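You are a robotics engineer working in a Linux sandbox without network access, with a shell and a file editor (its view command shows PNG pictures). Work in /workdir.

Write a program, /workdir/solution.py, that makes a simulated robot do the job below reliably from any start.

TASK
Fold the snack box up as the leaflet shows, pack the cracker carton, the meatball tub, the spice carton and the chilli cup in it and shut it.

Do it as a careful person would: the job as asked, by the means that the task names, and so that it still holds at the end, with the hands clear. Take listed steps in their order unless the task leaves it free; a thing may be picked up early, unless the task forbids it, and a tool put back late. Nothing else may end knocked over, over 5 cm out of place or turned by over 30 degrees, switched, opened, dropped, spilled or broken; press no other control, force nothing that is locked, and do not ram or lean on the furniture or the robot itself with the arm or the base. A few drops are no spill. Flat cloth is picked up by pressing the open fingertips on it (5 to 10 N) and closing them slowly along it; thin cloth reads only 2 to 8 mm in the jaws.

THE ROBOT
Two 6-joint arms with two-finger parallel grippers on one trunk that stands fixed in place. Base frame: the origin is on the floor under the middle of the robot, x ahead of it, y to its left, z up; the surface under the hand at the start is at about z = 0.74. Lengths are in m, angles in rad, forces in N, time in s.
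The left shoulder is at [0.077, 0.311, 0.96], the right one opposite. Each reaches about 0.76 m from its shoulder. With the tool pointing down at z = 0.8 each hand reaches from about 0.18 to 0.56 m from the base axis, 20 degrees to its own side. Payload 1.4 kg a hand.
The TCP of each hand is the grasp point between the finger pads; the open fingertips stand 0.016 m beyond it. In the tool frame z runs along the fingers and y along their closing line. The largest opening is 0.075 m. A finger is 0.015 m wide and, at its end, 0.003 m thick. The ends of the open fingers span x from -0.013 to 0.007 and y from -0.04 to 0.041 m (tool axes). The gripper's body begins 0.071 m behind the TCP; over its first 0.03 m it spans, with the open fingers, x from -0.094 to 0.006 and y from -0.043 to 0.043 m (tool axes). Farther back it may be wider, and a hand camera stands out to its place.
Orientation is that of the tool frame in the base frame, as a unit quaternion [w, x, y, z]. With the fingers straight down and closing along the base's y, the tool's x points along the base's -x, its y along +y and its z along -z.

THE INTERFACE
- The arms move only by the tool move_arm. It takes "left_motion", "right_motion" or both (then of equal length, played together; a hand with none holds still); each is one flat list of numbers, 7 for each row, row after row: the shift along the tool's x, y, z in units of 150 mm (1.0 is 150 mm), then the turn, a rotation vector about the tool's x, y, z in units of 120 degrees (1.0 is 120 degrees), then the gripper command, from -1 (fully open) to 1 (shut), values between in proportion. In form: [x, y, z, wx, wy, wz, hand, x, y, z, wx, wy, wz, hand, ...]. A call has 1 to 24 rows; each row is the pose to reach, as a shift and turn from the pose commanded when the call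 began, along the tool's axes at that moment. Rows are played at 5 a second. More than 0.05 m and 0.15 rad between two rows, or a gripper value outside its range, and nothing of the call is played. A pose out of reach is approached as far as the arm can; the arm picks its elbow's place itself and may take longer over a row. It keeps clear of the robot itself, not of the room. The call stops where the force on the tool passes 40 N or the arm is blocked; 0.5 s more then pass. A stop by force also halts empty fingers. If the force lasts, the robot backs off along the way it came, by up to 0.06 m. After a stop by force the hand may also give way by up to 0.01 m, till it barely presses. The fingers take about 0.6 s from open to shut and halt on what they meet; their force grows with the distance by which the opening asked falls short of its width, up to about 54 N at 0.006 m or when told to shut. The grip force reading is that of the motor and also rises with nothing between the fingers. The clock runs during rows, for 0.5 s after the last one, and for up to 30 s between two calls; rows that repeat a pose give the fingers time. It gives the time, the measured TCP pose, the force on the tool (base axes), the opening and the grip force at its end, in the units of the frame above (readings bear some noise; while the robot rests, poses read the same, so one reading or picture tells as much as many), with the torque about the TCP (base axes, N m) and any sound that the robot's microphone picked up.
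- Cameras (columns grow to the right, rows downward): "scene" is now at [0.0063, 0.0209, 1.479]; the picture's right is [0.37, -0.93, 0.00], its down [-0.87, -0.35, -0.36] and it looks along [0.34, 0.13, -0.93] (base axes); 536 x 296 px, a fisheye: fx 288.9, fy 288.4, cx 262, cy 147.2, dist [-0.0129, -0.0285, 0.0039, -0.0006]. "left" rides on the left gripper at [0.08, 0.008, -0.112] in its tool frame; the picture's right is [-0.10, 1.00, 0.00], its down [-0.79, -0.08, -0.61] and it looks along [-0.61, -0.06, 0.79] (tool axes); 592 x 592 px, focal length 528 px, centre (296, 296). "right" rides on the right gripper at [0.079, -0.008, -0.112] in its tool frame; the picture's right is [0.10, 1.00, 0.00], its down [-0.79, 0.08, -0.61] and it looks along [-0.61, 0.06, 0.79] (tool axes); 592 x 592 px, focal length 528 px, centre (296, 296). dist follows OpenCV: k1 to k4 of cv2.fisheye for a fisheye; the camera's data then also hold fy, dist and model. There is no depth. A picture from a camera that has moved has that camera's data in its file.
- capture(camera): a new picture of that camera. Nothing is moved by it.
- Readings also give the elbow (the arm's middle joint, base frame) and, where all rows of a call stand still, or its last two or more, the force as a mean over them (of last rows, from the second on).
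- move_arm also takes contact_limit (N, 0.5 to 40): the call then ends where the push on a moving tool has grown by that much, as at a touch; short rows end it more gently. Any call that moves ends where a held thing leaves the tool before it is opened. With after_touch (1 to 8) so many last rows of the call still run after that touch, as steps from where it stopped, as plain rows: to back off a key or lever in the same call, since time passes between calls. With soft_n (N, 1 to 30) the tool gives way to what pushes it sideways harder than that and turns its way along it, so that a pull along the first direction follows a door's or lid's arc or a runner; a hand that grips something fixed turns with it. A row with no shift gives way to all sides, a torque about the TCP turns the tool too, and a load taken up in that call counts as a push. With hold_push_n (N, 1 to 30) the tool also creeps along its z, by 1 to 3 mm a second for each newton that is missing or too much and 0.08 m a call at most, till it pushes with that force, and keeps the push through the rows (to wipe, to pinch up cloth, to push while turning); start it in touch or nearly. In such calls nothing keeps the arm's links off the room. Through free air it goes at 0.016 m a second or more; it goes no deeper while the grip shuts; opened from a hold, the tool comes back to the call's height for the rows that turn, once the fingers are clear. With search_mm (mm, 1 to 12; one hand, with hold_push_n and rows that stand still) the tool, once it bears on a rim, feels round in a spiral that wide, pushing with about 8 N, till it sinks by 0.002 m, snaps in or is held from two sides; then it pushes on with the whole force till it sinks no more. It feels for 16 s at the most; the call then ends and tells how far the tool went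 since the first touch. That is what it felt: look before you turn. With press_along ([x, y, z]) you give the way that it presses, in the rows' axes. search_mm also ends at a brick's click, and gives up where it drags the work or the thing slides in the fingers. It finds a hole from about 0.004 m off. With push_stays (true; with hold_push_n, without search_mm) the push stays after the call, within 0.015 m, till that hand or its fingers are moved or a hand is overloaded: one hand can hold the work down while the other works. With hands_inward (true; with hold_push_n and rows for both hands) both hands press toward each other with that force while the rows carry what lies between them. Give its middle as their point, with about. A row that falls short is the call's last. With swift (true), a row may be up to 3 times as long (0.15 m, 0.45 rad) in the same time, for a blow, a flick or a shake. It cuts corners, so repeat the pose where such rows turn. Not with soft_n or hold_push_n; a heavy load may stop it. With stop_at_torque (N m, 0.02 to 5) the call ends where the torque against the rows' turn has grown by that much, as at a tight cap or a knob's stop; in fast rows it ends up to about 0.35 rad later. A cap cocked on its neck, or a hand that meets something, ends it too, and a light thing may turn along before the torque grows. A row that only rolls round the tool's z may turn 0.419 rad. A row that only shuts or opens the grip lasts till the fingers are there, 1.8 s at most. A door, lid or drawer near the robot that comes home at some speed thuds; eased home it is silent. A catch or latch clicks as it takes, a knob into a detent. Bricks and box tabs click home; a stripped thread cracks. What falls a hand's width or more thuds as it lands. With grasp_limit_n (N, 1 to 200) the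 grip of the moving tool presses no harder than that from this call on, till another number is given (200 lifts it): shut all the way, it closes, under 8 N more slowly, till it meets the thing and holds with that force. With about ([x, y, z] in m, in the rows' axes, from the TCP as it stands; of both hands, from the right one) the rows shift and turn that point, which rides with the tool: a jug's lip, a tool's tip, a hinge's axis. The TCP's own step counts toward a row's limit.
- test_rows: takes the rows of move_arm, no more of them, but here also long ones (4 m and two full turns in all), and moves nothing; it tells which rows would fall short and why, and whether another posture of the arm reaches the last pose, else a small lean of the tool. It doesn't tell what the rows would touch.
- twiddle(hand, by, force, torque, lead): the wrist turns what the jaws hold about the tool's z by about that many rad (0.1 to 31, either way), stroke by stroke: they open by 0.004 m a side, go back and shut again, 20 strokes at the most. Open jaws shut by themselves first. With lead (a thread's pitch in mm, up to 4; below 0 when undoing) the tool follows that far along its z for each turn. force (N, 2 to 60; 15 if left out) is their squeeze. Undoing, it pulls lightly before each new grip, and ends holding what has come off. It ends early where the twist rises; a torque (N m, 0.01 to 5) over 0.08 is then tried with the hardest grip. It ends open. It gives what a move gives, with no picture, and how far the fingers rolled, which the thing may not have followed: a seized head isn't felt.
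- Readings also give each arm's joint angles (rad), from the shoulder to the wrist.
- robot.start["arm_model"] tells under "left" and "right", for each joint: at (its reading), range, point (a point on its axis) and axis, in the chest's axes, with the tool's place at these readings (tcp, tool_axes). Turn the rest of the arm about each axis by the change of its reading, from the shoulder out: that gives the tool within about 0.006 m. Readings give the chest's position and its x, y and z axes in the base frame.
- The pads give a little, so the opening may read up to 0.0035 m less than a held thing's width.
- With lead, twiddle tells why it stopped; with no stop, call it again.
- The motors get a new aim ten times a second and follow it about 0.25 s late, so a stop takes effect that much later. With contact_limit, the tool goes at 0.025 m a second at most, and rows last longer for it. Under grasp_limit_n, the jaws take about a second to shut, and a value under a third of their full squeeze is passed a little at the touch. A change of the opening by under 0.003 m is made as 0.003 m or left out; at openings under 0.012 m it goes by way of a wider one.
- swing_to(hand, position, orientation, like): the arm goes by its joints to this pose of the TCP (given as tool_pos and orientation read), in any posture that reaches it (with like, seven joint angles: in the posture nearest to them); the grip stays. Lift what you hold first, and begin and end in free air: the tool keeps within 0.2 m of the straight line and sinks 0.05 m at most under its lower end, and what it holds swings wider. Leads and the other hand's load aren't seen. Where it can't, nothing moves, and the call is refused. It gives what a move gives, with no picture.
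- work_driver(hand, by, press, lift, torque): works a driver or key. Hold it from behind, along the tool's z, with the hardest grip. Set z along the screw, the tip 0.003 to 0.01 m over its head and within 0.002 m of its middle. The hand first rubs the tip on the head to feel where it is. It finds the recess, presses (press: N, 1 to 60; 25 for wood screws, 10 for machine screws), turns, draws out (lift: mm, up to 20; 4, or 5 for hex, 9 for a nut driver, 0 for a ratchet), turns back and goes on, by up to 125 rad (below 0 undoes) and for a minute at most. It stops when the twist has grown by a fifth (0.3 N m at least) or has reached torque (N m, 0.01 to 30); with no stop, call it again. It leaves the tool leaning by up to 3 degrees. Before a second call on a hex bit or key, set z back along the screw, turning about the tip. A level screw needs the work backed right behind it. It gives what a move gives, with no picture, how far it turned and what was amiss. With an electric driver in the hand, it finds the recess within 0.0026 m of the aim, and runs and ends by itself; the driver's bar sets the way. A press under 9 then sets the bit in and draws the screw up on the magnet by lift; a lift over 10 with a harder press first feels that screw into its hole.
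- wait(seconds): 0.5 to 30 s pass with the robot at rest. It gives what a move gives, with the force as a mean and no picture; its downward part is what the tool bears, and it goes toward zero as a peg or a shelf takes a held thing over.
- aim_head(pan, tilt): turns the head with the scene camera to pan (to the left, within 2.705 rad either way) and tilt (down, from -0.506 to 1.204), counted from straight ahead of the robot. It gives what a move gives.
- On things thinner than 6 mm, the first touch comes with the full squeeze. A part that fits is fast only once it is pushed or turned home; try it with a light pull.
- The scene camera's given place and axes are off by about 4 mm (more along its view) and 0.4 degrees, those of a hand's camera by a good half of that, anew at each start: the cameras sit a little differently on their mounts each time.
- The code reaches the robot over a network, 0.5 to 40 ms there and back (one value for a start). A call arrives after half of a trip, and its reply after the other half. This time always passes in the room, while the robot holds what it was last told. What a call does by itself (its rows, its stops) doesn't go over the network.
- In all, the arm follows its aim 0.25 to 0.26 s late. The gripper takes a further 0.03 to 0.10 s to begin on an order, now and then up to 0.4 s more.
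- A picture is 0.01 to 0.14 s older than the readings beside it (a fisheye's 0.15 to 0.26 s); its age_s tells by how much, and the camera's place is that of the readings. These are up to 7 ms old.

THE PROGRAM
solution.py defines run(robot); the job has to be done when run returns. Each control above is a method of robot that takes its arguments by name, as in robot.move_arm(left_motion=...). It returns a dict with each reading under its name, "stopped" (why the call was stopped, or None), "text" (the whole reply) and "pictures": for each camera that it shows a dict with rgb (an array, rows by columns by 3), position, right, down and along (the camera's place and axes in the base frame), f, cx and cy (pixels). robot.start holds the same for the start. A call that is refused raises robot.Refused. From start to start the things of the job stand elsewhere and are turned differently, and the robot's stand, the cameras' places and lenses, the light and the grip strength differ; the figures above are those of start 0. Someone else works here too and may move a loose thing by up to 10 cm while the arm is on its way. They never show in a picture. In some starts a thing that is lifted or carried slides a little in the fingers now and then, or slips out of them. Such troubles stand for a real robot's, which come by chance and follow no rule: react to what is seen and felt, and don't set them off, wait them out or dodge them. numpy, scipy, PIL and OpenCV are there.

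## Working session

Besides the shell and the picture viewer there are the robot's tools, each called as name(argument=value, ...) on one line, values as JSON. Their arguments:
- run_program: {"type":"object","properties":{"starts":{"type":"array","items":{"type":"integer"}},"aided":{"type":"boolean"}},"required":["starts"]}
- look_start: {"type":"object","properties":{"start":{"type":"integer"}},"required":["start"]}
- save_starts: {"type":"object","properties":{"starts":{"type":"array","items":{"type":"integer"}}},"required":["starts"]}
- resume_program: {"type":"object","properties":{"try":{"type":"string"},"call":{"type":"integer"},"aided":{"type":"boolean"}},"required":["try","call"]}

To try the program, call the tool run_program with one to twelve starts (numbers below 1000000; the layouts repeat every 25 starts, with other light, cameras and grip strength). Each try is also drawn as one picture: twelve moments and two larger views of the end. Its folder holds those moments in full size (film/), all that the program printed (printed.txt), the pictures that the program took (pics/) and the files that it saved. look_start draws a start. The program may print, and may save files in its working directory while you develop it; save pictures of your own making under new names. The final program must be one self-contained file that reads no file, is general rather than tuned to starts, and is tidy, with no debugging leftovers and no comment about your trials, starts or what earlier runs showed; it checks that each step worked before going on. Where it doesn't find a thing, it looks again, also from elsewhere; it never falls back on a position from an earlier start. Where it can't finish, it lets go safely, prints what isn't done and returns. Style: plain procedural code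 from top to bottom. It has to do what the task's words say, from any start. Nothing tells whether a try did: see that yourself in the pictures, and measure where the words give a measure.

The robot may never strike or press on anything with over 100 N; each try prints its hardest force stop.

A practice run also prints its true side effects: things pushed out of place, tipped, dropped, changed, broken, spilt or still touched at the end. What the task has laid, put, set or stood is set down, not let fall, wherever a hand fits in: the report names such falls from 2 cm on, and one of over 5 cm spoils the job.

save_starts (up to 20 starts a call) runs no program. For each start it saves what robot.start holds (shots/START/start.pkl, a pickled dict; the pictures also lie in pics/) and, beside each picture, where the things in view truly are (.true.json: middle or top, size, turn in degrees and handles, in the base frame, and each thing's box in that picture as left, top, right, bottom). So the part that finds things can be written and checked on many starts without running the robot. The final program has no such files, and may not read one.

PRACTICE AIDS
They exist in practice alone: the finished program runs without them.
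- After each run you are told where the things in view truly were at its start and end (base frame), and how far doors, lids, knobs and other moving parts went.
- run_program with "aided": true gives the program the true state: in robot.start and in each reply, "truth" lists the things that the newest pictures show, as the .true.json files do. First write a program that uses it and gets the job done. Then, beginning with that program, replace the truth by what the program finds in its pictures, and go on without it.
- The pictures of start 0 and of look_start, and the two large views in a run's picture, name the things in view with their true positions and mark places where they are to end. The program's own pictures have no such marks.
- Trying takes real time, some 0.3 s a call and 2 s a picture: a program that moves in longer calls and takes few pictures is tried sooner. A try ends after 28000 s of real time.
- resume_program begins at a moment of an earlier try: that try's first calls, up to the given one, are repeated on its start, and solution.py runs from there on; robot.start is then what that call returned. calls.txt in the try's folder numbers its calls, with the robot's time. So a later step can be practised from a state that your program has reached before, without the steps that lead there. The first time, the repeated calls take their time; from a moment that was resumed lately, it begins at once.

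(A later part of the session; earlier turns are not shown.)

```bash
cd /workdir && for f in dev ops h1 h3 i2 i3 h6; do echo "#### $f"; cat exp/$f.py; done
```

```text
#### dev
"""dev harness: loads src/*.py into one namespace, logs calls, saves state after every call so a run can be resumed"""
import sys,glob,pickle,copy,traceback,time,os
for _f in sorted(glob.glob('/workdir/src/*.py')): exec(compile(open(_f).read(),_f,'exec'),globals())
np.set_printoptions(precision=1,suppress=True,linewidth=200)
D={'n':0,'log':[],'truth':{},'marks':{}}
SH={'right side':'Sn','left side':'Sf','right front ear':'Efn','left front ear':'Eff','right back ear':'Ebn','left back ear':'Ebf','front wall':'FW','wall top':'WT','inner wall':'IW','back wall':'BW','lid':'L','lid flap':'LF','right lid wing':'Wn','left lid wing':'Wf'}
_call=call
def call(name,**a):
    r=_call(name,**a)
    if name!='test_rows': D['n']+=1
    for t in r.get('truth',[]): D['truth'][t['name']]=dict(t,n=D['n'])
    e={k:v for k,v in r.items() if k not in('pictures','arm_model','truth','text')}; e.update(n=D['n'],name=name,truth=dict(D['truth']),args=a,sent0=dict(S['sent']))
    D['log'].append(e)
    if name in('move_arm','swing_to','wait'):
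        for l in r['text'].split('\n'):
            if l and not l.startswith(('left_','right_','chest','head','time_s','left joints','right joints','truth','stops so far')): print('  >>',D['n'],l[:160])
    return r
def mark(tag=''):
    """a resumable moment"""
    D['marks'][D['n']]=copy.deepcopy(({k:v for k,v in S.items() if k not in('robot','reply')},{k:v for k,v in S['reply'].items() if k not in('pictures','text','truth')},D['truth'])); print('MARK',D['n'],tag,'t=%.0f'%S['reply']['time_s'])
def start(robot,at=None):
    sys.stdout=open('log.txt','w',buffering=1); D.update(n=0,log=[],truth={},marks={})
    if at is None: begin(robot)
    else:
        D['marks']={k:v for k,v in pickle.load(open(glob.glob(f'/workdir/runs/{at[0]}*')[0]+'/marks.pkl','rb')).items() if k<=at[1]}
        s,r,t=copy.deepcopy(D['marks'][at[1]]); S.update(s); S.update(robot=robot,reply=robot.start if 'left_tool_pos' in robot.start else r); D.update(n=at[1],truth=t)
    for t in robot.start.get('truth',[]): D['truth'][t['name']]=dict(t,n=D['n'])
def finish():
    if sys.exc_info()[0]: print(traceback.format_exc()[-900:])
    mark('end'); pickle.dump(D['marks'],open('marks.pkl','wb')); pickle.dump(D['log'],open('log.pkl','wb'))
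def true_angles(): return {v:D['truth']['snack box '+k]['now'] for k,v in SH.items() if 'snack box '+k in D['truth']}
def true_box():
    b=D['truth']['snack box']; return vec(b['centre'][0]*1000,b['centre'][1]*1000,740),wrap(b['yaw']-180)
def angles():
    b=D['truth'].get('snack box'); T=D['truth']
    return ' '.join(f"{v}={T['snack box '+k]['now']:.0f}{'' if T['snack box '+k]['n']==D['n'] else '?'}" for k,v in SH.items() if 'snack box '+k in T and abs(T['snack box '+k]['now'])>0.5)+(f" box {b['centre'][0]*1000:.0f} {b['centre'][1]*1000:.0f} {b['centre'][2]*1000-741:.0f} y{wrap(b['yaw']-180):.0f} t{b['tilt']}" if b else '')
def rep(h,tag='',finger=0):
    o,y=S.get('box',(vec(0,0,740),0)); B=rot(Z,y)
    print(D['n'],tag,h[0],'tip',(read_tip(h,finger)-o)@B,'F',read_push(h,finger)@B,'w %.1f'%read_width(h),S['reply'][h+'_grasp_force'],'|',angles())
_route=route
def route(hand,a,b,w):
    t=time.time(); r=_route(hand,a,b,w); rm=room_around(hand,w)
    if r is None or len(r)>1 or min(rm(a),rm(b))<4: print('  route',hand,r and len(r),'room %.0f %.0f'%(rm(a),rm(b)),'%.1fs'%(time.time()-t),file=sys.stderr if os.environ.get('DRY') else sys.stdout)
    return r
def cap(c): return call('capture',camera=c)
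NM={'Sn':'near side','Sf':'far side','Efn':'near front ear','Eff':'far front ear','Ebn':'near back ear','Ebf':'far back ear','FW':'front wall','WT':'wall top','IW':'inner wall','BW':'back wall','L':'lid','LF':'flap','Wn':'near wing','Wf':'far wing'}
def truth(pic=None,keep=False):
    "take box pose and angles from the newest truth"
    if pic: cap(pic)
    if os.environ.get('DRY') and 'angles' in S: return
    S['box']=true_box(); S.setdefault('angles',{n:0 for n in CREASES}); S['angles'].update({NM[k]:v for k,v in true_angles().items()})
PARK={'left':aim([250,500,980],lean(225,15,-90),75),'right':aim([200,-600,980],lean(115,15,-90),75)}
if os.environ.get('DRY'):
    import guard as _G
    _play=play
    def play(ways,**o):
        gp=lambda g:(tcp_of(g)/1000,g['axes'],g['width']/1000); worst=99
        for i in range(len(next(iter(ways.values())))):
            g={h:ways[h][i] if h in ways else S['aim'][h] for h in HANDS}
            try: worst=min(worst,_G.armgap(gp(g['left']),gp(g['right'])))
            except TypeError: pass
        if worst<20: print('call',D['n']+1,[f'{f.name}:{f.lineno}' for f in traceback.extract_stack()[-4:-1]],'true gap %.0f'%worst,file=sys.stderr)
        return _play(ways,**o)
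#### ops
from dev import *
def edge_frame(name,along):
    "points by their distance outward from the crease and their height; the bearing outward; the panel's length and slope"
    _,crease,out,outline=PANELS[name]; out=vec(*out,0); hinge=vec(*crease,0)@out; L=(np.array(outline)@out[:2]).max(); th=S['angles'][name]
    if name=='inner wall': L=183.5; hinge=WALL_Y; th+=S['angles']['wall top']
    return (lambda u,z:out*(hinge+u)+np.cross(Z,out)*along+z*Z),out,hinge,L-hinge,th
def reach(h,g,up=50):
    swing(h,dict(g,tip=g['tip']+up*Z))
def stroke(h,name,along,roll,N=200,Fd=21,amax=28,turn=5,a0=-3):
    pt,out,hinge,L,th=edge_frame(name,along); az=bearing(out); f=-1 if roll==0 else 1
    R=lambda a:lean(az,-a,roll); e=L*np.cos(np.radians(th)); w=min(74,e+28); s=w-e-5; F=-Fd*Z-out; a=a0
    g=at(pt(-s,25),R(a),w,f); swing(h,dict(g,tip=g['tip']+50*Z))
    move(h,[g],rest=2,grasp_limit_n=N)
    move(h,[at(pt(-s,4),R(a),w,f),at(pt(-s,2),R(a),w,f,F/5),at(pt(-s,2),R(a),w,f,F)],step=7); rep(h,'in',f)
    place=lambda:to_box(read_tip(h,f))@out-hinge
    while S['reply'][h+'_grasp_force']<7 and w>e+6:
        u=place(); w-=3.2
        move(h,[at(pt(u,2),R(a),w,f,F)],rest=1); print('  a %.1f in %.1f out %.1f grip %.1f'%(a,place(),place()+read_width(h)-e,S['reply'][h+'_grasp_force']))
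        if place()-u>1.5: a+=0.7
    u=place(); w=read_width(h)
    play({h:[at(pt(u+2.5*k,2),R(a+(amax-a)*k/4),w-1-3.2*k,f,F) for k in(1,2,3,4)]}); rep(h,'up',f)
    t=to_box(read_tip(h,f))*[1,1,0]; w=read_width(h); a=amax
    move(h,[at(t+2*Z,R(a),w+3,f,(0,0,-6)),at(t+2*Z,R(a),w+8,f),at(t+25*Z,R(a),w+8,f),at(t+60*Z,R(0),w+8,f)],step=15); print('rest',angles()); truth()
OTHER={'left':'right','right':'left'}
def both(h,way,**k):
    m=work({h:way,OTHER[h]:[S['aim'][OTHER[h]]]*len(way)},**k); rep(h,'miss %.1f'%m,way[-1]['finger']); return m
def sweep(h,name,along,roll,N=5,w=60):
    pt,out,hinge,L,th=edge_frame(name,along); az=bearing(out); f=1 if roll==0 else -1
    c=lambda a:np.cos(np.radians(a)); s=lambda a:np.sin(np.radians(a))
    R=lean(az,5,roll); z0=max(1.5,L*s(th)-12)
    move(h,[at(pt(L*c(th)+10,50),R,w,f),at(pt(L*c(th)+10,z0+8),R,w,f)]); move(h,[at(pt(L*c(th)+10,z0),R,w,f)],step=4)
    move(h,[at(pt(L*c(th),z0),R,w,f,-N*out)],step=4); rep(h,'edge',f)
    both(h,[at(pt(L*c(a),z0+L*(s(a)-s(th))),R,w,f,-N*c(a)*(c(a)*out+s(a)*Z)) for a in np.linspace(th,65,7)[1:]],close=6)
    both(h,[at(pt(38*c(a)+s(a),1+38*s(a)-c(a)),lean(az,0,roll),w,f) for a in(75,90,105,120,132,142)])
    move(h,[at(pt(38*c(a)+s(a),1+38*s(a)-c(a)),lean(az,0,roll),w,f) for a in(130,110,90,70)],step=5)
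    move(h,[at(pt(16,65),lean(az,0,roll),w,f)]); print('rest',angles()); truth()
def hold(h,spot,axes,F=12,w=0):
    swing(h,at([*spot,70],axes,w)); press(h,spot,axes,F,w)
def park(h):
    lift_off(h,70); swing(h,PARK[h])
def ratchet(h,name,along,roll,N=6,Fd=16,amax=45):
    pt,out,hinge,L,th=edge_frame(name,along); az=bearing(out); f=-1 if roll==0 else 1
    R=lambda a:lean(az,-a,roll); reach_=L*np.cos(np.radians(th)); s=min(20,66-reach_); w=min(74,s+reach_+8)
    swing(h,at(pt(-s,70),R(0),w,f)); move(h,[at(pt(-s,60),R(0),w,f)],rest=2,grasp_limit_n=N)
    move(h,[at(pt(-s,12),R(0),w,f)]); move(h,[at(pt(-s,2),R(0),w,f,(0,0,-4)),at(pt(-s,2),R(-2),w,f,(0,0,-Fd))],step=5); rep(h,'in',f)
    move(h,[at(pt(-s,2),R(-2),s+reach_,f,(0,0,-Fd),8)],rest=3); rep(h,'shut',f)
    for a in list(np.linspace(0,amax,4)[1:])+[amax]*4:
        w=read_width(h); u=to_box(read_tip(h,f))@out-hinge
        move(h,[at(pt(u,2),R(a),max(w-5,2),f,(0,0,-Fd),10)],rest=1); rep(h,a,f)
        if a==amax and read_width(h)>w-2: break
    t=to_box(read_tip(h,f))*[1,1,0]; w=read_width(h)
    move(h,[at(t+2*Z,R(a),w+3,f,(0,0,-6)),at(t+2*Z,R(a/2),min(w+20,74),f,(0,0,-4)),at(t+2*Z,R(0),min(w+40,74),f),at(t+60*Z,R(0),min(w+40,74),f)],step=15); print('rest',angles()); truth()
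CAM={'left':(vec(80,8,-112),unit(vec(-0.61,-0.06,0.79)),unit(vec(-0.10,1,0))),'right':(vec(79,-8,-112),unit(vec(-0.61,0.06,0.79)),unit(vec(0.10,1,0)))}
def view(h,target,toward,elev,dist,flip=False):
    "aim that has the camera look at the target (box frame) from a bearing and elevation"
    d=-(heading(toward)*np.cos(np.radians(elev))+Z*np.sin(np.radians(elev))); r=unit(np.cross(d,Z))*(-1 if flip else 1)
    p,a,rt=CAM[h]; rt=unit(rt-a*(rt@a)); R=np.c_[r,np.cross(d,r),d]@np.c_[rt,np.cross(a,rt),a].T
    return at(vec(*target)-d*dist-R@p+R[:,2]*16,R,75)
def raise_edge(h,name,along,roll,N=7,w=62,tilt=6,top=40):
    pt,out,hinge,L,th=edge_frame(name,along); az=bearing(out); f=1 if roll==0 else -1
    c=lambda a:np.cos(np.radians(a)); s=lambda a:np.sin(np.radians(a)); o=OTHER[h]
    R=lean(az,tilt,roll); e=L*c(th)
    move(h,[at(pt(e+8,50),R,w,f),at(pt(e+8,10),R,w,f)])
    move(h,[at(pt(e+8,-1),R,w,f),at(pt(e+8,0),R,w,f,(0,0,-1.5)),at(pt(e,0),R,w,f,-1.5*Z-3*out),at(pt(e,0),R,w,f,-1*Z-N*out)],step=5); rep(h,'edge',f)
    for a in np.linspace(th,top,6)[1:]:
        both(h,[at(pt(L*c(a),L*(s(a)-s(th))),R,w,f,-N*(c(a)*out+s(a)*Z))],close=6,firm=5)
    both(h,[at(pt(L*c(a),L*(s(a)-s(th))-3),R,w,f,-n*(c(a)*out+s(a)*Z)) for a,n in ((50,5),(60,3),(68,1))],close=6)
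    both(h,[at(pt(38*c(a)+s(a),1+38*s(a)-c(a)),lean(az,0,roll),w,f) for a in(80,95,110,122,132,142)])
    move(h,[at(pt(38*c(a)+s(a),1+38*s(a)-c(a)),lean(az,0,roll),w,f) for a in(130,110,90,70)],step=5)
    move(h,[at(pt(16,65),lean(az,0,roll),w,f)]); print('rest',angles()); truth()

def carry(h,s,origin,yaw,roll,y=0):
    "move the box by a side wall"
    R=lean(0,0,roll); p=on_panel('far side' if s>0 else 'near side',[s*118,y,1]); p[2]=22
    swing(h,at(p+60*Z,R,40)); move(h,[at(p+55*Z,R,40)],rest=1); move(h,[at(p,R,40)])
    p[0]=s*91.5
    move(h,[at(p,R,2,0,squeeze=4)],rest=3,grasp_limit_n=15); rep(h,'held')
    S['box']=(origin,yaw); move(h,[at(p,R,2,0,squeeze=4)],step=15); work({h:[at(p,R,2,0,squeeze=4)]}); rep(h,'moved')
    move(h,[at(p,R,15),at(p,R,30),at(p+60*Z,R,30)]); truth('scene'); print(angles())

def tip_up(h,inner,outer,out,roll,grip,Fd,tilts,first=-3.5,w=74,slack=4):
    "inner finger on the card, outer one beyond the edge; shut and tip the hand over the inner fingertip"
    az=bearing(out); f=-1 if roll==0 else 1; R=lambda a:lean(az,-a,roll)
    w=min(74,(outer-inner)@out+slack); g=at(inner+23*Z,R(first),w,f)
    if np.linalg.norm(g['tip']-S['aim'][h]['tip'])>90: swing(h,dict(g,tip=g['tip']+40*Z))
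    move(h,[g],rest=2,grasp_limit_n=grip)
    move(h,[at(inner+3*Z,R(first),w,f),at(inner,R(first),w,f,(0,0,-min(6,Fd)))],step=7); rep(h,'down',f)
    mid=to_box(read_tip(h)); mid[2]=inner[2]; w=(outer-inner)@out
    move(h,[at(mid,R(first),w,0,(0,0,-min(6,Fd)),w)],rest=5); rep(h,'shut',f)
    for a in tilts:
        p=to_box(read_tip(h,f)); p[2]=inner[2]; w=read_width(h)
        move(h,[at(p,R(a),w,f,(0,0,-Fd),w+5)],turn=4); rep(h,a,f)
        if S['reply'][h+'_grasp_force']<2.5 or read_width(h)<w-12: break
    t=to_box(read_tip(h,f)); t[2]=2; w=read_width(h)
    move(h,[at(t,R(a),w+3,f,(0,0,-min(6,Fd))),at(t,R(a),min(74,w+8),f),at(t+30*Z,R(a),min(74,w+8),f),at(t+50*Z,R(0),min(74,w+8),f)],step=15); print('rest',angles()); truth()

def shove(h,way,most=10,close=4,tries=4):
    "push along each aim's force direction, harder until the tip gets there"
    need=np.linalg.norm(way[0]['force'])
    for g in way:
        n=unit(g['force'])
        for _ in range(tries):
            play({h:[dict(g,force=n*need)]})
            miss=(g['tip']-read_tip(h,g['finger']))@n
            need=np.clip(need+0.2*miss,0,most)
            if miss<close: break
        if miss>14: break
    rep(h,'need %.1f miss %.1f'%(need,miss),g['finger']); return miss
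#### h1
import sys; sys.path.insert(0,'/workdir/exp')
from ops import *
def tool(s,a): return lean(90-90*s,-a,90-90*s)
def hook(h,s,y=-104,top=50):
    o=s; i=-s; w=66
    g=at([s*145,y,22],tool(s,-4),w,o); swing(h,dict(g,tip=g['tip']+40*Z))
    move(h,[g],rest=2,grasp_limit_n=7.5)
    move(h,[at([s*145,y,1],tool(s,-4),w,o),at([s*145,y,0],tool(s,-4),w,o,(0,0,-3))],step=7); rep(h,'down',o)
    z=to_box(read_tip(h,o))[2]
    work({h:[at([s*135,y,z],tool(s,-4),w,o,(0,0,-2))]},firm=4); rep(h,'in',o)
    p=to_box(read_tip(h,o)); p[2]=z
    way=[at(p,tool(s,-4),w,o,(0,0,-3),w)]+[at(p+[-s*(w-2.5*k),0,2],tool(s,a),w-2.5*k,i,(0,0,-F),w) for k,(a,F) in enumerate(((-3.5,2),(-2.7,5),(-1.9,9),(-1,12),(0,12),(1,12),(1,12),(1,12),(1,12),(1,12)))]
    play({h:way+way[-1:]*3}); rep(h,'shut',i)
    if read_width(h)<41: raise Exception('missed')
    p=to_box(read_tip(h,o)); p[2]=z+2
    move(h,[at(p-[s*43,0,2],tool(s,1),43,i,(0,0,-9),43)],step=4,rest=2,grasp_limit_n=22); rep(h,'hook',i)
    for k in range(3):
        if read_width(h)>43.5: move(h,[S['aim'][h]],rest=2); rep(h,'hook',i)
    if not 41<read_width(h)<44: raise Exception('no hook')
    p=to_box(read_tip(h,i)); p[2]=z+1
    move(h,[at(p,tool(s,6),43,i,(0,0,-12),43)],turn=3); rep(h,6,i)
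    for a in(12,25,40,top):
        move(h,[at(p+Z*a/12,tool(s,a),43,i,(0,0,-8 if a<20 else -2),43)],turn=4); rep(h,a,i)
    p=to_box(read_tip(h,i))
    move(h,[at(p+Z,tool(s,top),43,i,0*Z,43)],rest=1); rep(h,'light',i)
    move(h,[at(p+2*Z,tool(s,top),48,i),at(p+[-s*3,0,6],tool(s,top),50,i),at(p+[-s*12,0,25],tool(s,top),50,i),at(p+[-s*12,0,55],tool(s,10),50,i)],step=10); print('rest',angles()); truth()
    return True
def squeeze(h,s,y=0,Fd=16,top=46):
    i=-s; name='far side' if s>0 else 'near side'; th=np.radians(S['angles'][name]); L=49; e=L*np.cos(th); u=min(25,70-e); x=91.5-u
    move(h,[at([s*x,y,60],tool(s,0),75,i)],rest=1,grasp_limit_n=30)
    move(h,[at([s*x,y,5],tool(s,0),75,i),at([s*x,y,2],tool(s,0),75,i,(0,0,-Fd))],step=10); rep(h,'in',i)
    p=to_box(read_tip(h,i)); p[2]=2; w=75
    while S['reply'][h+'_grasp_force']<3 and w>60:
        w-=3.1; move(h,[at(p,tool(s,0),w,i,(0,0,-Fd))],rest=1); rep(h,'touch',i)
    u=read_width(h)-e+0.5
    def width(a):
        a=np.radians(a); return u*np.cos(a)+L*np.sqrt(1-min(1,np.sin(th)+u/L*np.sin(a))**2)-1.5
    for a in(14,24,32,39,top):
        move(h,[at(p,tool(s,a),width(a),i,(0,0,-Fd))],turn=4); rep(h,a,i)
    p=to_box(read_tip(h,i)); p[2]=3
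    for w in(35,20,2):
        move(h,[at(p,tool(s,top),w,i,(0,0,-7),4)],step=5,rest=1); rep(h,'shut',i); p=to_box(read_tip(h,i)); p[2]=3
    move(h,[at(p,tool(s,-8),2,i,(0,0,-1),10)]); rep(h,'back',i)
    move(h,[at(p,tool(s,-8),20,0)],rest=1); move(h,[at(p+[s*10,0,65],tool(s,-5),30,0)]); print('rest',angles()); truth()
def run(robot):
    start(robot,('053',47)); h='right'
    try:
        squeeze(h,1); mark('up')
        if S['angles']['far side']>60: carry(h,1,vec(420,-235,740),0,0)
        if hook(h,-1): mark('hooked'); squeeze(h,-1); mark('up')
    except Exception as e: print('FAIL',e)
    finally: finish()
#### h3
import sys; sys.path.insert(0,'/workdir/exp')
from h1 import *
HOLD={1:((-50,65),lean(120,42,-90)),-1:((45,55),lean(108,42,-90))}
def hook2(h,s,y=-104,top=50):
    o=s; i=-s; w=66
    g=at([s*145,y,22],tool(s,-4),w,o); swing(h,dict(g,tip=g['tip']+40*Z))
    hold('left',*HOLD[s]); rep('left','hold')
    move(h,[g],rest=2,grasp_limit_n=7.5)
    move(h,[at([s*145,y,1],tool(s,-4),w,o),at([s*145,y,0],tool(s,-4),w,o,(0,0,-3))],step=7); rep(h,'down',o)
    z=to_box(read_tip(h,o))[2]
    work({h:[at([s*138,y,z],tool(s,-4),w,o,(-2*s,0,-2))]},firm=3,close=3); rep(h,'in',o)
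    p=to_box(read_tip(h,o)); p[2]=z
    way=[at(p,tool(s,-4),w,o,(0,0,-3),w)]+[at(p+[-s*(w-2.5*k),0,2],tool(s,a),w-2.5*k,i,(0,0,-F),w) for k,(a,F) in enumerate(((-3.5,2),(-2.7,5),(-1.9,9),(-1,12),(0,12),(1,12),(1,12),(1,12),(1,12),(1,12)))]
    play({h:way+way[-1:]*3}); rep(h,'shut',i)
    if read_width(h)<41: raise Exception('missed')
    p=to_box(read_tip(h,o)); p[2]=z+2
    move(h,[at(p-[s*43,0,2],tool(s,1),43,i,(0,0,-9),43)],step=4,rest=2,grasp_limit_n=22); rep(h,'hook',i)
    for k in range(3):
        if read_width(h)>43.5: move(h,[S['aim'][h]],rest=2); rep(h,'hook',i)
    if not 41<read_width(h)<44: raise Exception('no hook')
    p=to_box(read_tip(h,i)); p[2]=z+1
    move(h,[at(p,tool(s,6),43,i,(0,0,-12),43)],turn=3); rep(h,6,i)
    for a in(12,25,40,top):
        move(h,[at(p+Z*a/12,tool(s,a),43,i,(0,0,-8 if a<20 else -2),43)],turn=4); rep(h,a,i)
    p=to_box(read_tip(h,i))
    move(h,[at(p+Z,tool(s,top),43,i,0*Z,43)],rest=1); rep(h,'light',i)
    up=-tool(s,top)[:,2]
    move(h,[at(p+2*up,tool(s,top),48,i),at(p+10*up,tool(s,top-3),50,i),at(p+20*up+8*Z,tool(s,top-12),50,i),at(p+20*up+45*Z,tool(s,10),50,i)],step=10); print('rest',angles()); truth()
    return True
def run(robot):
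    start(robot,('055',85)); h='right'
    try:
        hook2(h,-1); mark('hooked')
        sweep(h,'near side',30,180); park('left'); truth('scene'); mark('near up')
    except Exception as e: print('FAIL',e)
    finally: finish()
#### i2
import sys; sys.path.insert(0,'/workdir/exp')
from h3 import *
import h3
h3.HOLD.update({-1:((0,95),lean(112,33,0)),1:((40,95),lean(120,25,0))})
def raise_side(h,s,y=-55,a0=68,deep=15,F=16,top=132,holder=False):
    name='far side' if s>0 else 'near side'; phi=S['angles'][name]; a0=max(a0,phi)
    T=lambda a:tool(s,a-90); up=lambda a:-T(a)[:,2]
    edge=lambda p:on_panel(name,(s*140.4,y,0),{name:p})
    W=lambda p:deep*np.tan(np.radians(a0-p))+2/np.cos(np.radians(a0-p))
    g=lambda p,w,sq=0,out=0,lift=0,f=0:at(edge(p)-(deep-lift)*up(a0)+out*s*T(a0)[:,1],T(a0),w,s,(0,0,-f),sq)
    swing(h,g(phi,45,0,8,45))
    if holder: hold('left',*h3.HOLD[s])
    move(h,[g(phi,45,0,8,25),g(phi,45,0,8),g(phi,W(phi)+8,0,1)],step=10,rest=1,grasp_limit_n=50); rep(h,'set',s)
    if a0>phi:
        for ps in np.array_split(np.linspace(phi,a0,9),3):
            play({h:[g(p,W(p),3,f=1.5) for p in ps]},persist=2); rep(h,'%.0f'%ps[-1],s)
    P=lambda a,w=2,sq=5,f=(0,0,-2),t=None:at(on_panel(name,(s*(140.4-deep),y,0),{name:a}),T(t or a),w,s,f,sq)
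    move(h,[P(a0)],rest=1); rep(h,'shut',s)
    move(h,[P(a) for a in np.linspace(a0,top,7)[1:]]); rep(h,'top',s)
    push=lambda n,d:n*vec(-s*np.sin(np.radians(d)),0,-np.cos(np.radians(d)))
    move(h,[P(top,2,5,push(7,30)),P(top+2,22,0,push(10,30))]); rep(h,'open',s)
    move(h,[P(top+5,25,0,push(11,27),105)]); rep(h,'upright',s)
    move(h,[P(146,25,0,push(F,20),100)],rest=1); rep(h,'press',s)
    move(h,[P(135,25,0,push(5,25),100),P(115,30,0,(0,0,0),95),P(85,35,0,(0,0,0),90)],step=8); rep(h,'back',s)
    move(h,[at([s*108,y,70],T(90),35,s)]); print('rest',angles())
def run(robot):
    start(robot,('066',104)); h='right'
    try:
        raise_side(h,-1,top=128); park('left'); truth('scene'); mark('near up')
        carry(h,-1,vec(372,-235,740),0,180); mark('carried')
        raise_side(h,1,holder=True); park('left'); truth('scene'); mark('far up')
    except Exception as e: print('FAIL',e)
    finally: finish()
#### i3
import sys; sys.path.insert(0,'/workdir/exp')
from ops import *
from h4 import EARHOLD
def ear(end,t,top=152,holder=True):
    h='right'; s=ENDS[end]; name=f"{end} {'front' if t>0 else 'back'} ear"; side=end+' side'; now=S['angles'][side]
    G=lambda a,w=2,sq=4,sd=88,u=122:pinching(name,(s*u,t*123),facing(-s*X,-t*Z),{side:sd,name:a},w,sq)
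    a0=max(0,S['angles'][name])
    swing(h,G(a0,30,0,now,158))
    if holder: hold('left',*EARHOLD[name]); rep('left','hold')
    move(h,[G(a0,30,0,now,155),G(a0,30,0,now)],step=20)
    move(h,[G(a0,2,4,now)],rest=2,grasp_limit_n=35); rep(h,'pinch')
    for a in(45,90,130,top):
        move(h,[G(b) for b in np.linspace(a0,a,6)[1:]],turn=8); rep(h,a); a0=a
    move(h,[G(b) for b in np.linspace(a0,88,8)[1:]],turn=8); rep(h,'back')
    move(h,[G(88,20,0),G(88,20,0),G(88,20,0,86,160)],step=20)
    if holder: park('left')
    truth('scene'); print('rest',angles())
def run(robot):
    start(robot,('067',148)); h='right'
    try:
        ear('far',1); mark('ear'); ear('near',1); mark('ears'); cap('right')
    except Exception as e: print('FAIL',e)
    finally: finish()
#### h6
import sys; sys.path.insert(0,'/workdir/exp')
from ops import *
def wallgrip(s,y,ly,closing,a,w=2,sq=4,F=(0,0,0),z=25,up=0):
    R=rot(Y,s*(90-a))@tilted(0,ly,closing); p=on_panel('far side' if s>0 else 'near side',(s*(90.5+z),y,1),{('far side' if s>0 else 'near side'):a})
    return at(p+up*Z,R,w,0,F,sq)
def iw(fw,wt,w_,ly,w,u=172,x=0,lx=-30,F=0,off=1):
    ch={'front wall':fw,'wall top':wt,'inner wall':w_}
    p=on_panel('inner wall',(x,u,-off),ch); n=on_panel('inner wall',(x,u,1-off),ch)-p
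    return at(p,tilted(lx,ly,90),w,-1,F*n)
def fw(a,ly,r=42,x=0,lx=-30):
    return at(on_panel('front wall',(x,81.5+r,-3),{'front wall':a}),tilted(lx,ly,90),0)
def run(robot):
    start(robot,('059',174)); h='right'; l='left'
    try:
        G=lambda a,**k:wallgrip(1,-50,-22,0,a,**k)
        move(h,[G(70,F=(0,0,-14))],step=10); rep(h,'down')
        def go(P,**k):
            m=both(l,steps(S['aim'][l],P,14,8),close=4,**k); cap('left')
            if m>14: raise Exception('stuck')
        T=lambda y,z,ly:at([0,y,z],tilted(-30,ly,90),0)
        go([T(164,18,42),T(151,35,42)]); go([T(131,55,40)]); go([T(113,68,36)]); go([T(95,74,33)]); go([T(75,76,30)]); mark('fw')
        move(h,[G(88,F=(0,0,-14))],step=10); rep(h,'up')
        for P in ([(90,35,25,25,0,168)],[(90,55,35,20,15,168)],[(90,75,42,15,30,168)],[(90,90,50,8,40,170)],[(90,90,70,0,30,172)],[(90,90,90,0,25,172)]):
            go([iw(*p,off=3) for p in P],firm=8)
        mark('rolled'); cap('scene')
    except Exception as e: print('FAIL',e)
    finally: finish()
```

```bash
cd /workdir && for f in i4 i5 i8 i9 j1 j2 j3 j4 j5 j6 j8; do echo "#### $f"; cat exp/$f.py; done
```

```text
#### i4
import sys; sys.path.insert(0,'/workdir/exp')
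from h6 import *
h='right'; l='left'
G=lambda a,**k:wallgrip(1,-50,-22,0,a,**k)
def fw_up():
    a=S['angles']['far side']
    swing(h,G(a,w=30,sq=0,up=45)); move(h,[G(a,w=30,sq=0,up=40),G(a,w=30,sq=0)])
    move(h,[G(a)],rest=3,grasp_limit_n=40); rep(h,'pinch')
    g=G(a); piv=from_box([0,-324,0]); T=rot(rot(Z,S['box'][1])@X,4.5)
    move(h,[dict(g,tip=piv+T@(g['tip']-piv)+6*Z,axes=T@g['axes'])],step=10); rep(h,'lifted')
    R=tilted(-30,42,90)
    swing(l,at([0,215,60],R,0)); move(l,[at([0,205,15],R,0),at([0,200,3],R,0),at([0,168,3],R,0)],step=10); rep(l,'under')
    move(h,[g,G(86,F=(0,0,-14))],step=10); rep(h,'down'); mark('under')
    def go(P,**k):
        m=both(l,steps(S['aim'][l],P,14,8),close=4,**k)
        if m>14: raise Exception('stuck')
    T=lambda y,z,ly:at([0,y,z],tilted(-30,ly,90),0)
    go([T(164,18,42),T(151,35,42)]); go([T(131,55,40)]); go([T(113,68,36)]); go([T(95,74,33)]); go([T(75,76,30)]); cap('left'); mark('fw')
def sig(s,ly,w,F,u=172):
    wt=min(90,0.85*s); return iw(90,wt,s-wt,ly,w,u,F=F,off=1.5)
def roll():
    move(h,[G(89,F=(0,0,-16))],step=10); rep(h,'up')
    move(l,[sig(15,28,0,2,174)]); rep(l,'',-1)
    for P in ([(28,28,5,3),(45,22,25,3)],[(60,16,45,5),(75,10,55,5)],[(90,5,55,6)],[(105,0,50,4)],[(118,0,47,5)]):
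        m=shove(l,[sig(*p) for p in P],most=12); cap('left'); print(angles())
        if m>14: raise Exception('stuck')
    mark('118')
    R=tilted(-30,0,90)
    for z,w,F in((28,36,6),(22,27,4),(17,18,3),(15,9,2)):
        move(l,[at([0,83,z],R,w,1,(0,0,-F))],step=5,rest=1,grasp_limit_n=40); cap('left'); rep(l,w,1)
    move(l,[at([0,83,15],R,9,1,(0,0,-2),9)],rest=3); cap('left'); rep(l,w,1)
    mark('rolled')
    move(l,[at([0,92,15],R,30,1)],rest=2); rep(l,'open',1); move(l,[at([0,92,80],R,30,1)]); cap('left'); print(angles()); 
    move(h,[G(88,w=30,sq=0)],rest=2); move(h,[G(88,w=30,sq=0,up=50)]); truth('scene'); print(angles()); mark('free')
def run(robot):
    start(robot,('068',179))
    try: fw_up(); roll()
    except Exception as e: print('FAIL',e)
    finally: finish()
#### i5
import sys; sys.path.insert(0,'/workdir/exp')
from i4 import *
def roll():
    move(h,[G(89,F=(0,0,-16))],step=10); rep(h,'up')
    move(l,[sig(15,28,0,2,174)]); rep(l,'',-1)
    for P in ([(28,28,5,3),(45,22,25,3)],[(60,16,45,5),(75,10,55,5)],[(90,5,55,6)],[(105,0,50,4)]):
        m=shove(l,[sig(*p,u=174) for p in P],most=12)
        if m>14: raise Exception('stuck')
    mark('105')
    R=tilted(-30,0,90)
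    for z,w in((36,44),(28,39),(22,35),(17,30)):
        shove(l,[at([0,83-w,z],R,w,-1,(0,0,-6))],most=15,close=2); cap('left'); print(angles())
    for w in(22,15,9):
        move(l,[at([0,83,16],R,w,1,(0,0,-3))],step=5,rest=1,grasp_limit_n=40,persist=1); cap('left'); rep(l,w,1)
    move(l,[at([0,83,15],R,9,1,(0,0,-2),9)],rest=3); cap('left'); rep(l,w,1)
    mark('rolled')
    move(l,[at([0,92,15],R,30,1)],rest=2); rep(l,'open',1); move(l,[at([0,92,80],R,30,1)]); cap('left'); print(angles()); 
    move(h,[G(88,w=30,sq=0)],rest=2); move(h,[G(88,w=30,sq=0,up=50)]); truth('scene'); print(angles()); mark('free')
def run(robot):
    start(robot,('069',206))
    try: roll()
    except Exception as e: print('FAIL',e)
    finally: finish()
#### i8
import sys; sys.path.insert(0,'/workdir/exp')
from i4 import *
def fine(): print('   ',{k:v for k,v in true_angles().items() if k in('FW','WT','IW')})
def run(robot):
    start(robot,('071',261))
    try:
        R=tilted(-30,0,90)
        move(l,[at([0,78,75],R,30)],rest=1); move(l,[at([0,78,20],R,30)]); move(l,[at([0,78,20],R,15)],rest=1); cap('left'); rep(l); mark('around')
        for N in(7,12,18,25):
            move(l,[at([0,78,20],R,9,0,(0,0,-2),9)],rest=5,grasp_limit_n=N); rep(l,N); fine()
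        for F in(5,10):
            move(l,[at([0,78,20],R,9,0,(0,0,-F),9)],rest=1); rep(l,F); fine()
        move(l,[at([0,78,20],R,9,0,(0,0,-2),9)],rest=1)
        for N in(12,6,2):
            move(l,[at([0,78,20],R,9,0,(0,0,-2),9)],rest=3,grasp_limit_n=N); rep(l,N); fine()
        move(l,[at([0,78,20],R,20)],rest=2); rep(l); fine()
        cap('left'); move(l,[at([0,78,75],R,30)]); truth('scene'); mark('pressed')
    except Exception as e: print('FAIL',e)
    finally: finish()
#### i9
import sys; sys.path.insert(0,'/workdir/exp')
from i8 import *
def run(robot):
    start(robot,('073',279))
    try:
        R=tilted(-20,10,90)
        move(l,[at([0,75,75],R,0)],rest=2); move(l,[at([0,75,55],R,0)],step=6); cap('left'); rep(l,'over')
        for F in(2,5,8,12,16,20):
            move(l,[at([0,75,52],R,0,0,(0,0,-F))]); rep(l,F); fine()
        cap('left'); lift_off(l,30); cap('left'); fine(); truth('scene'); mark('pressed')
    except Exception as e: print('FAIL',e)
    finally: finish()
#### j1
import sys; sys.path.insert(0,'/workdir/exp')
from i8 import *
def turn_panel(name,point,axes,top,chg={},back=None,out=36,hold=None,N=35):
    G=lambda a,w=2,sq=4,c=chg,o=0:pinching(name,vec(*point)-o*axes[:2,2],axes,{**c,name:a},w,sq)
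    a0=max(0,S['angles'][name])
    swing(h,G(a0,30,0,{},out+15)); 
    if hold: hold()
    move(h,[G(a0,30,0,{},out),G(a0,30,0,{})],step=20)
    move(h,[G(a0,2,4,{})],rest=2,grasp_limit_n=N); rep(h,'pinch')
    for a in np.linspace(a0,top,4)[1:]:
        move(h,[G(b) for b in np.linspace(a0,a,6)[1:]],turn=8); rep(h,'%.0f'%a); a0=a
    back=back or 0.5*top+8
    move(h,[G(b) for b in np.linspace(a0,back,8)[1:]],turn=8); rep(h,'back')
    move(h,[G(back,25,0),G(back,25,0),G(back,25,0,chg,out)],step=20)
def wt_hold():
    R=tilted(-15,35,90); swing(l,at([0,77,110],R,0)); press(l,(0,76),R,12,height=53); rep(l,'hold')
def back_ears():
    for end,s in ENDS.items():
        turn_panel(end+' back ear',(s*122,-121),facing(-s*X,Z),150,hold=wt_hold if s>0 else None); cap(h); print('rest',angles())
        move(h,[dict(S['aim'][h],tip=S['aim'][h]['tip']+20*Z)])
    park(l); truth('scene'); mark('back ears')
L=lambda **k:wallgrip(-1,45,40,0,89,z=32,**k)
def bw_up(s=1,first=40,top=90):
    g=wallgrip(s,-45,first,0,89,z=27,w=25,sq=0); swing(h,dict(g,tip=g['tip']-60*g['axes'][:,2])); move(h,[g])
    g=wallgrip(s,-45,first,0,89,z=27); move(h,[g],rest=3,grasp_limit_n=55); rep(h,'pinch')
    piv=from_box([0,-81.5,1]); ax=rot(Z,S['box'][1])@X
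    P=lambda a:dict(g,tip=piv+rot(ax,a)@(g['tip']-piv),axes=rot(ax,a)@g['axes'],force=-Z*min(5,a/12))
    for a0,a in((0,30),(30,60),(60,top)):
        move(h,[P(b) for b in np.linspace(a0,a,6)[1:]]); cap('scene'); rep(h,a)
    move(h,[P(b) for b in np.linspace(top,55,6)[1:]]+[dict(P(b),force=0*Z) for b in np.linspace(50,0,8)]); rep(h,'back')
    g=dict(g,width=25,squeeze=0); move(h,[g,g,dict(g,tip=g['tip']-60*g['axes'][:,2])]); truth('scene'); print('rest',angles()); mark('bw')
def run(robot):
    start(robot,('074',292))
    try:
        move(h,[dict(S['aim'][h],tip=S['aim'][h]['tip']+30*Z,width=30)]); park(l)
        back_ears(); bw_up()
    except Exception as e: print('FAIL',e)
    finally: finish()
#### j2
import sys; sys.path.insert(0,'/workdir/exp')
from j1 import *
def sandwich(s,t=-1,top=170,r=33):
    name=('far' if s>0 else 'near')+(' back ear' if t<0 else ' front ear'); a0=S['angles'][name]
    def G(a,extra=0,z=30,F=0):
        half=np.radians(180-a)/2; b=vec(-s*np.sin(half),-t*np.cos(half),0); c=vec(s*np.cos(half),-t*np.sin(half),0)
        d=r*np.cos(half)**0.5-6*np.sin(half); w=2*(d+7)*np.tan(half)+2.5/np.cos(half)
        d=min(d,(68-2.5/np.cos(half))/2/np.tan(half)-7); w=2*(d+7)*np.tan(half)+2.5/np.cos(half)
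        return at(vec(s*91.5,t*78.2,z)+d*b,facing(-Z,c),min(74,w+extra),0,F*b)
    swing(h,G(a0,8,80))
    if not S['aim'][l]['force'].any(): wt_hold()
    move(h,[G(a0,8,75)],rest=2,grasp_limit_n=40); move(h,[G(a0,8)]); rep(h,'in')
    for a1 in(100,125,150,top):
        play({h:[G(a,0,30,2 if a<115 else 0) for a in np.linspace(a0,a1,5)[1:]]},persist=2); rep(h,a1); a0=a1
    play({h:[G(a) for a in(150,130,110,95)]+[G(85,8),G(85,8)]},persist=2); move(h,[G(85,8,80)]); cap(h); print('rest',angles())
def bw_up(s=1,first=40,top=90,to=None):
    g=wallgrip(s,-45,first,0,89,z=27,w=25,sq=0); swing(h,dict(g,tip=g['tip']-60*g['axes'][:,2])); move(h,[g])
    g=wallgrip(s,-45,first,0,89,z=27); move(h,[g],rest=3,grasp_limit_n=55); rep(h,'pinch')
    piv=from_box([0,-81.5,1]); ax=rot(Z,S['box'][1])@X
    P=lambda a:dict(g,tip=piv+rot(ax,a)@(g['tip']-piv),axes=rot(ax,a)@g['axes'],force=-Z*min(5,a/12))
    for a0,a in((0,30),(30,60),(60,top)):
        move(h,[P(b) for b in np.linspace(a0,a,6)[1:]]); cap('scene'); rep(h,a)
    move(h,[P(b) for b in np.linspace(top,55,6)[1:]]+[dict(P(b),force=0*Z) for b in np.linspace(50,0,8)]); rep(h,'back')
    if to: S['box']=to; g=wallgrip(s,-45,first,0,89,z=27); move(h,[g],step=12,turn=3)
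    g=dict(g,width=25,squeeze=0); move(h,[g,g,dict(g,tip=g['tip']-60*g['axes'][:,2])]); truth('scene'); print('rest',angles()); mark('bw')
def run(robot):
    start(robot,('075',321))
    try:
        sandwich(-1); sandwich(1); park(l); truth('scene'); mark('flat ears'); bw_up(first=37,to=None)
    except Exception as e: print('FAIL',e)
    finally: finish()
#### j3
import sys; sys.path.insert(0,'/workdir/exp')
from j2 import *
def lid_up(psi=56,top=120):
    ax=facing(heading(90-psi),Z); A=S['angles']; b0,l0=A['back wall'],A['lid']; d=ax[:2,2]
    G=lambda b,a,w=2,sq=4,o=0,F=(0,0,0):pinching('flap',vec(0,-308)-o*d,ax,{'back wall':b,'lid':a-b},w,sq,F)
    swing(h,G(b0,b0+l0,50,0,55)); move(h,[G(b0,b0+l0,50,0,40),G(b0,b0+l0,50,0)],step=20)
    move(h,[G(b0,b0+l0)],rest=3,grasp_limit_n=40); rep(h,'pinch')
    move(h,[G(b0+(50-b0)*t,b0+l0+(90-b0-l0)*t) for t in np.linspace(0,1,9)[1:]]); rep(h,'upright')
    move(h,[G(30,90,F=(0,0,-3)),G(10,90,F=(0,0,-6)),G(0,90,F=(0,0,-8))]); rep(h,'down'); cap('scene')
    for a in(105,top):
        move(h,[G(0,a,F=(0,-0.1*(a-97),-8.5))]); cap('scene'); rep(h,a)
    move(h,[G(0,90,F=(0,0,-6)),G(10,90,F=(0,0,-3)),G(25,88)]); rep(h,'back')
    move(h,[G(25,88,30,0),G(25,88,30,0),G(25,88,30,0,45)],step=20); truth('scene'); print('rest',angles()); mark('lid')
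def run(robot):
    start(robot,('076',360))
    try: lid_up()
    except Exception as e: print('FAIL',e)
    finally: finish()
#### j4
import sys; sys.path.insert(0,'/workdir/exp')
from j3 import *
def across_v(name,a,spot,down,tau,flip,extra=0,F=0,back=0,A=31,B=40.8):
    "jaws across the V of a panel and its parent; spot on the crease (blank), down along it"
    parent,_,out,_=PANELS[name]; out=vec(*out,0); a=np.radians(a)
    pa=-out*A; pb=B*(out*np.cos(a)+Z*np.sin(a)); g=max(np.arctan2((pb-pa)@out,(pb-pa)@Z),(np.pi-a)/4)
    n=out*np.sin(g)+Z*np.cos(g); b=-out*np.cos(g)+Z*np.sin(g); u=max(pb@b,pa@b)+5
    lo=-u*np.tan(g)-1.2; hi=pb@n+1.2
    turn,shift=panel_frames(S['angles'])[parent]; z=down*np.cos(np.radians(tau))+b*np.sin(np.radians(tau))
    return at(turn@(vec(*spot,1)+(u-6)*b+(lo+hi)/2*n-back*down)+shift,turn@facing(z,np.cross(down,b)*flip),min(75,hi-lo+extra),0,-F*turn@out)
def wing(s,psi,flip,a,w=2,sq=4,o=0,chg={}):
    n=('far' if s>0 else 'near')+' wing'; ax=facing(heading(90+s*psi),flip*Z)
    return pinching(n,vec(s*116,-248)-o*ax[:2,2],ax,{**chg,n:a},w,sq)
def wall_hold(x=5,F=8,to=None):
    R=tilted(-28,0,90); swing(l,at([x,78,100],R,35)); move(l,[at([x,78,75],R,35),at([x,78,28],R,35)]); move(l,[at([x,78,28],R,15)])
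    move(l,[at([x,78,28],R,9,0,(0,0,0),9)],rest=3,grasp_limit_n=25)
    if to: S['box']=to; move(l,[at([x,78,29],R,9,0,(0,0,0),9)],step=12,turn=3)
    move(l,[at([x,78,28],R,9,0,(0,0,-F),9)]); rep(l,'hold')
def wall_move(to,x=5,F=8):
    R=tilted(-28,0,90); move(l,[dict(S['aim'][l],force=0*Z)]); S['box']=to; move(l,[at([x,78,29],R,9,0,(0,0,0),9)],step=12,turn=3)
    move(l,[at([x,78,28],R,9,0,(0,0,-F),9)]); truth('scene'); rep(l,'hold')
def wall_free():
    g=dict(S['aim'][l],force=0*Z); move(l,[g]); g=dict(g,width=35,squeeze=0); move(l,[g,g,dict(g,tip=g['tip']+60*Z)])
def shifted(g,d): return dict(g,tip=g['tip']+rot(Z,S['box'][1])@vec(*d))
def wing_turn(s,psi,flip,top):
    n=('far' if s>0 else 'near')+' wing'; a0=S['angles'][n]; G=lambda *a,**k:wing(s,psi,flip,*a,**k)
    move(h,[dict(S['aim'][h],width=35,squeeze=0)]); swing(h,G(a0,35,0,40)); move(h,[G(a0,35,0)]); move(h,[G(a0)],rest=3,grasp_limit_n=45); rep(h,'pinch')
    for a in np.linspace(a0,top,4)[1:]:
        move(h,[G(b) for b in np.linspace(a0,a,6)[1:]],turn=8); rep(h,'%.0f'%a); a0=a
    back=0.6*top-12
    move(h,[G(b) for b in np.linspace(a0,back,8)[1:]],turn=8); rep(h,'back')
    move(h,[G(back,25,0),G(back,25,0),G(back,25,0,38),shifted(G(back,25,0,38),(s*25,-15,0))]); S['angles'][n]=back; cap(h); truth('scene'); print('rest',angles())
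def wing_flat(s,tau,flip):
    n=('far' if s>0 else 'near')+' wing'; a0=S['angles'][n]; G=lambda a,**k:across_v(n,a,(s*87,-246),Y,tau,flip,**k)
    g=G(a0,extra=20); b=g['axes'][:,0]*flip; b=unit(b*[1,1,0])
    swing(h,dict(g,tip=g['tip']-55*b)); move(h,[dict(g,tip=g['tip']-55*b,width=75)],rest=1,grasp_limit_n=45); move(h,[g]); rep(h,'in'); cap(h)
    for a1 in([a0+20] if a0<70 else [])+[100,125,150,174]:
        play({h:[G(a,F=np.clip((a-a0)/8,0,(95-a0)/16)*(a<112)+1.5*(a>=100)) for a in np.linspace(a0,a1,5)[1:]]},persist=2); rep(h,a1); a0=a1
    move(h,[G(174,F=1)],rest=2); rep(h,'flat')
    g=G(90,extra=25); b=unit(g['axes'][:,0]*flip*[1,1,0])
    play({h:[G(a) for a in(160,145,130,115,100)]+[g]*2},persist=2); move(h,[dict(g,tip=g['tip']-55*b)]); cap(h); truth('scene'); print('rest',angles())
def run(robot):
    start(robot,('080',410)); S['leaflet']=600
    try:
        swing(h,PARK[h]); wall_move((vec(410,-190,740),-5))
        wing_turn(-1,28,1,115); mark('near turned'); wing_flat(-1,25,-1); mark('near flat')
    except Exception as e: print('FAIL',e); raise
    finally: finish()
#### j5
import sys; sys.path.insert(0,'/workdir/exp')
from j4 import *
def flap_turn(psi=36,top=118):
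    ax=facing(heading(90-psi),Z); a0=S['angles']['flap']; d=ax[:2,2]; L0=S['angles']['lid']
    G=lambda a,w=2,sq=4,o=0:pinching('flap',vec(0,-308)-o*d,ax,{'flap':a,'lid':L0-10*max(0,a-60)/58,'back wall':B0-13*max(0,a-60)/58},w,sq); B0=S['angles']['back wall']
    move(h,[dict(S['aim'][h],width=40,squeeze=0)]); swing(h,G(a0,40,0,45)); move(h,[G(a0,40,0)]); move(h,[G(a0)],rest=3,grasp_limit_n=45); rep(h,'pinch')
    for a in np.linspace(a0,top,4)[1:]:
        if move(h,[G(b) for b in np.linspace(a0,a,6)[1:]],turn=8): raise Exception('stop')
        rep(h,'%.0f'%a); a0=a
    back=0.6*top-12
    move(h,[G(b) for b in np.linspace(a0,back,8)[1:]],turn=8); rep(h,'back')
    move(h,[G(back,25,0),G(back,25,0),G(back,25,0,45)]); S['angles']['flap']=back; truth('scene'); print('rest',angles())
def on_lid(b,e,lam,w,F=0,r=55,off=0,x=-10,Fy=0):
    ch={'back wall':b,'lid':180-b-e}; p=on_panel('lid',(x,-130.6-r,-off),ch); n=on_panel('lid',(x,-130.6-r,1-off),ch)-p
    return at(p,rot(X,lam)@tilted(-15,0,90),w,1,F*n+Fy*Y)
def lid_down():
    b0=S['angles']['back wall']; e0=180-b0-S['angles']['lid']
    move(h,[dict(S['aim'][h],width=20,squeeze=0)]); swing(h,on_lid(b0,e0,62,20,off=25))
    for P in ([(b0,e0,62,20,0.5),(35,100,60,30,1.5),(48,80,55,50,2)],[(60,66,50,70,3),(72,55,45,75,4)],[(80,42,42,75,4),(83,32,40,75,5)],[(85,25,38,75,5)]):
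        shove(h,[on_lid(*p) for p in P],most=10,close=2); cap('left')
    truth('scene'); mark('lid down')
def run(robot):
    start(robot,('081',454)); S['leaflet']=600
    try:
        wall_free(); truth('scene')
        R=tilted(-10,50,90); move(l,[dict(S['aim'][l],width=0)],rest=2); swing(l,at([10,77,80],R,0)); press(l,(10,77),R,16,height=53); rep(l,'hold'); mark('ready')
        flap_turn(); mark('flap'); lid_down()
    except Exception as e: print('FAIL',e); raise
    finally: finish()
#### j6
import sys; sys.path.insert(0,'/workdir/exp')
from j5 import *
def on_bw(b,lam,w,F=0,r=43,off=2,x=-10,Fz=0):
    ch={'back wall':b}; p=on_panel('back wall',(x,-81.5-r,-off),ch)
    return at(p,rot(X,lam)@tilted(-15,0,90),w,-1,(0,F,Fz))
def rear(): return to_box(read_tip(h,-1))
def duo(g,share=0.45):
    L=dict(S['aim'][l],force=-16*Z-share*g['force']*[1,1,0]); return play({h:[g],l:[L]})
def bw_push():
    b0=S['angles']['back wall']
    move(h,[dict(S['aim'][h],width=8,squeeze=0)]); g=on_bw(b0,57,8,off=1); swing(h,shifted(g,(0,-45,8))); move(h,[shifted(g,(0,-15,0))],step=10)
    F=0.5
    for b in(b0+8,40,50,60,70,78,84,90):
        for _ in range(4):
            g=on_bw(b,57+min(9,(b-b0)/4),8,F,Fz=-0.25*F); duo(g); miss=to_box(g['tip'])[1]-rear()[1]
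            F=np.clip(F+0.2*miss,0,10)
            if miss<2: break
        rep(h,'%.0f F %.1f miss %.1f'%(b,F,miss),-1)
        if b in(50,70,90): cap('left')
    mark('bw up'); F=min(F,8)
    for lam,w in((60,20),(55,35),(48,50),(42,60),(36,62)):
        duo(on_bw(90,lam,w,F,r=38,Fz=-3)); rep(h,lam,-1)
    cap('left'); truth('scene'); mark('lid down')
def run(robot):
    start(robot,('082',471)); S['leaflet']=600
    try: bw_push()
    except Exception as e: print('FAIL',e); raise
    finally: finish()
#### j8
import sys; sys.path.insert(0,'/workdir/exp')
from j7 import *
def straddle(z,F,Fz,lam=30,w=68):
    return at([-12,-84+w*np.cos(np.radians(lam)),z],rot(X,lam)@tilted(-15,0,90),w,1,(0,F,-Fz))
def tuck():
    back=at([-12,-85,35],rot(X,38)@tilted(-15,0,90),64,-1); R=tilted(-10,50,90); t=to_box(read_tip(l)); x=-12
    move(h,[dict(back,force=1.5*Y)]); rep(h,'right',-1)
    move(l,[at(t,R,0),at(t+[0,6,6],R,0),at([x,115,70],R,0),at([x,110,100],R,0)],step=12)
    truth('scene'); print(angles())
    for y,z in((92,94),(84,86),(74,81),(64,78),(54,76),(53,67),(54,58)):
        m=work({l:[at([x,y,z],R,0)],h:[back]},firm=4.5,close=3); rep(l,'%d %d m %.1f'%(y,z,m)); rep(h,'',-1)
        if y==54: cap('left')
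    mark('tucked'); F=min(4,read_push(l)@-Y); g=at([x,58,58],R,0,0,(0,-F,0))
    for z,Fz,lam in((68,2,34),(62,5,30),(58,7,28),(55,9,26)):
        play({l:[g],h:[straddle(z,F,Fz,lam)]}); rep(h,'down',1); rep(l)
    cap('left'); t=to_box(read_tip(l))
    for f in(0.5,0): play({l:[at([x,t[1]+(76-t[1])*(1-f),60],R,0,0,-f*F*Y)],h:[straddle(53,f*F,9,26)]})
    move(l,[at([10,100,70],R,0),at([10,100,100],R,0)],step=12); truth('scene'); print(angles()); cap('left')
    R=tilted(-10,30,90); move(l,[at([0,58,105],R,0)]); move(l,[at([0,58,70],R,0),at([0,58,60],R,0,0,(0,0,-4)),at([0,58,52],R,0,0,(0,0,-10))],step=6,rest=1); rep(l,'press')
    g=dict(S['aim'][h],force=0*Z); move(h,[g,shifted(g,(0,-12,10)),shifted(g,(0,-40,60))],step=12); rep(l,'right off')
    lift_off(l,60); cap('left'); truth('scene'); print(angles()); call('wait',seconds=10); truth('scene'); print(angles())
def run(robot):
    start(robot,('083',502)); S['leaflet']=600
    try: tuck()
    except Exception as e: print('FAIL',e); raise
    finally: finish()
```

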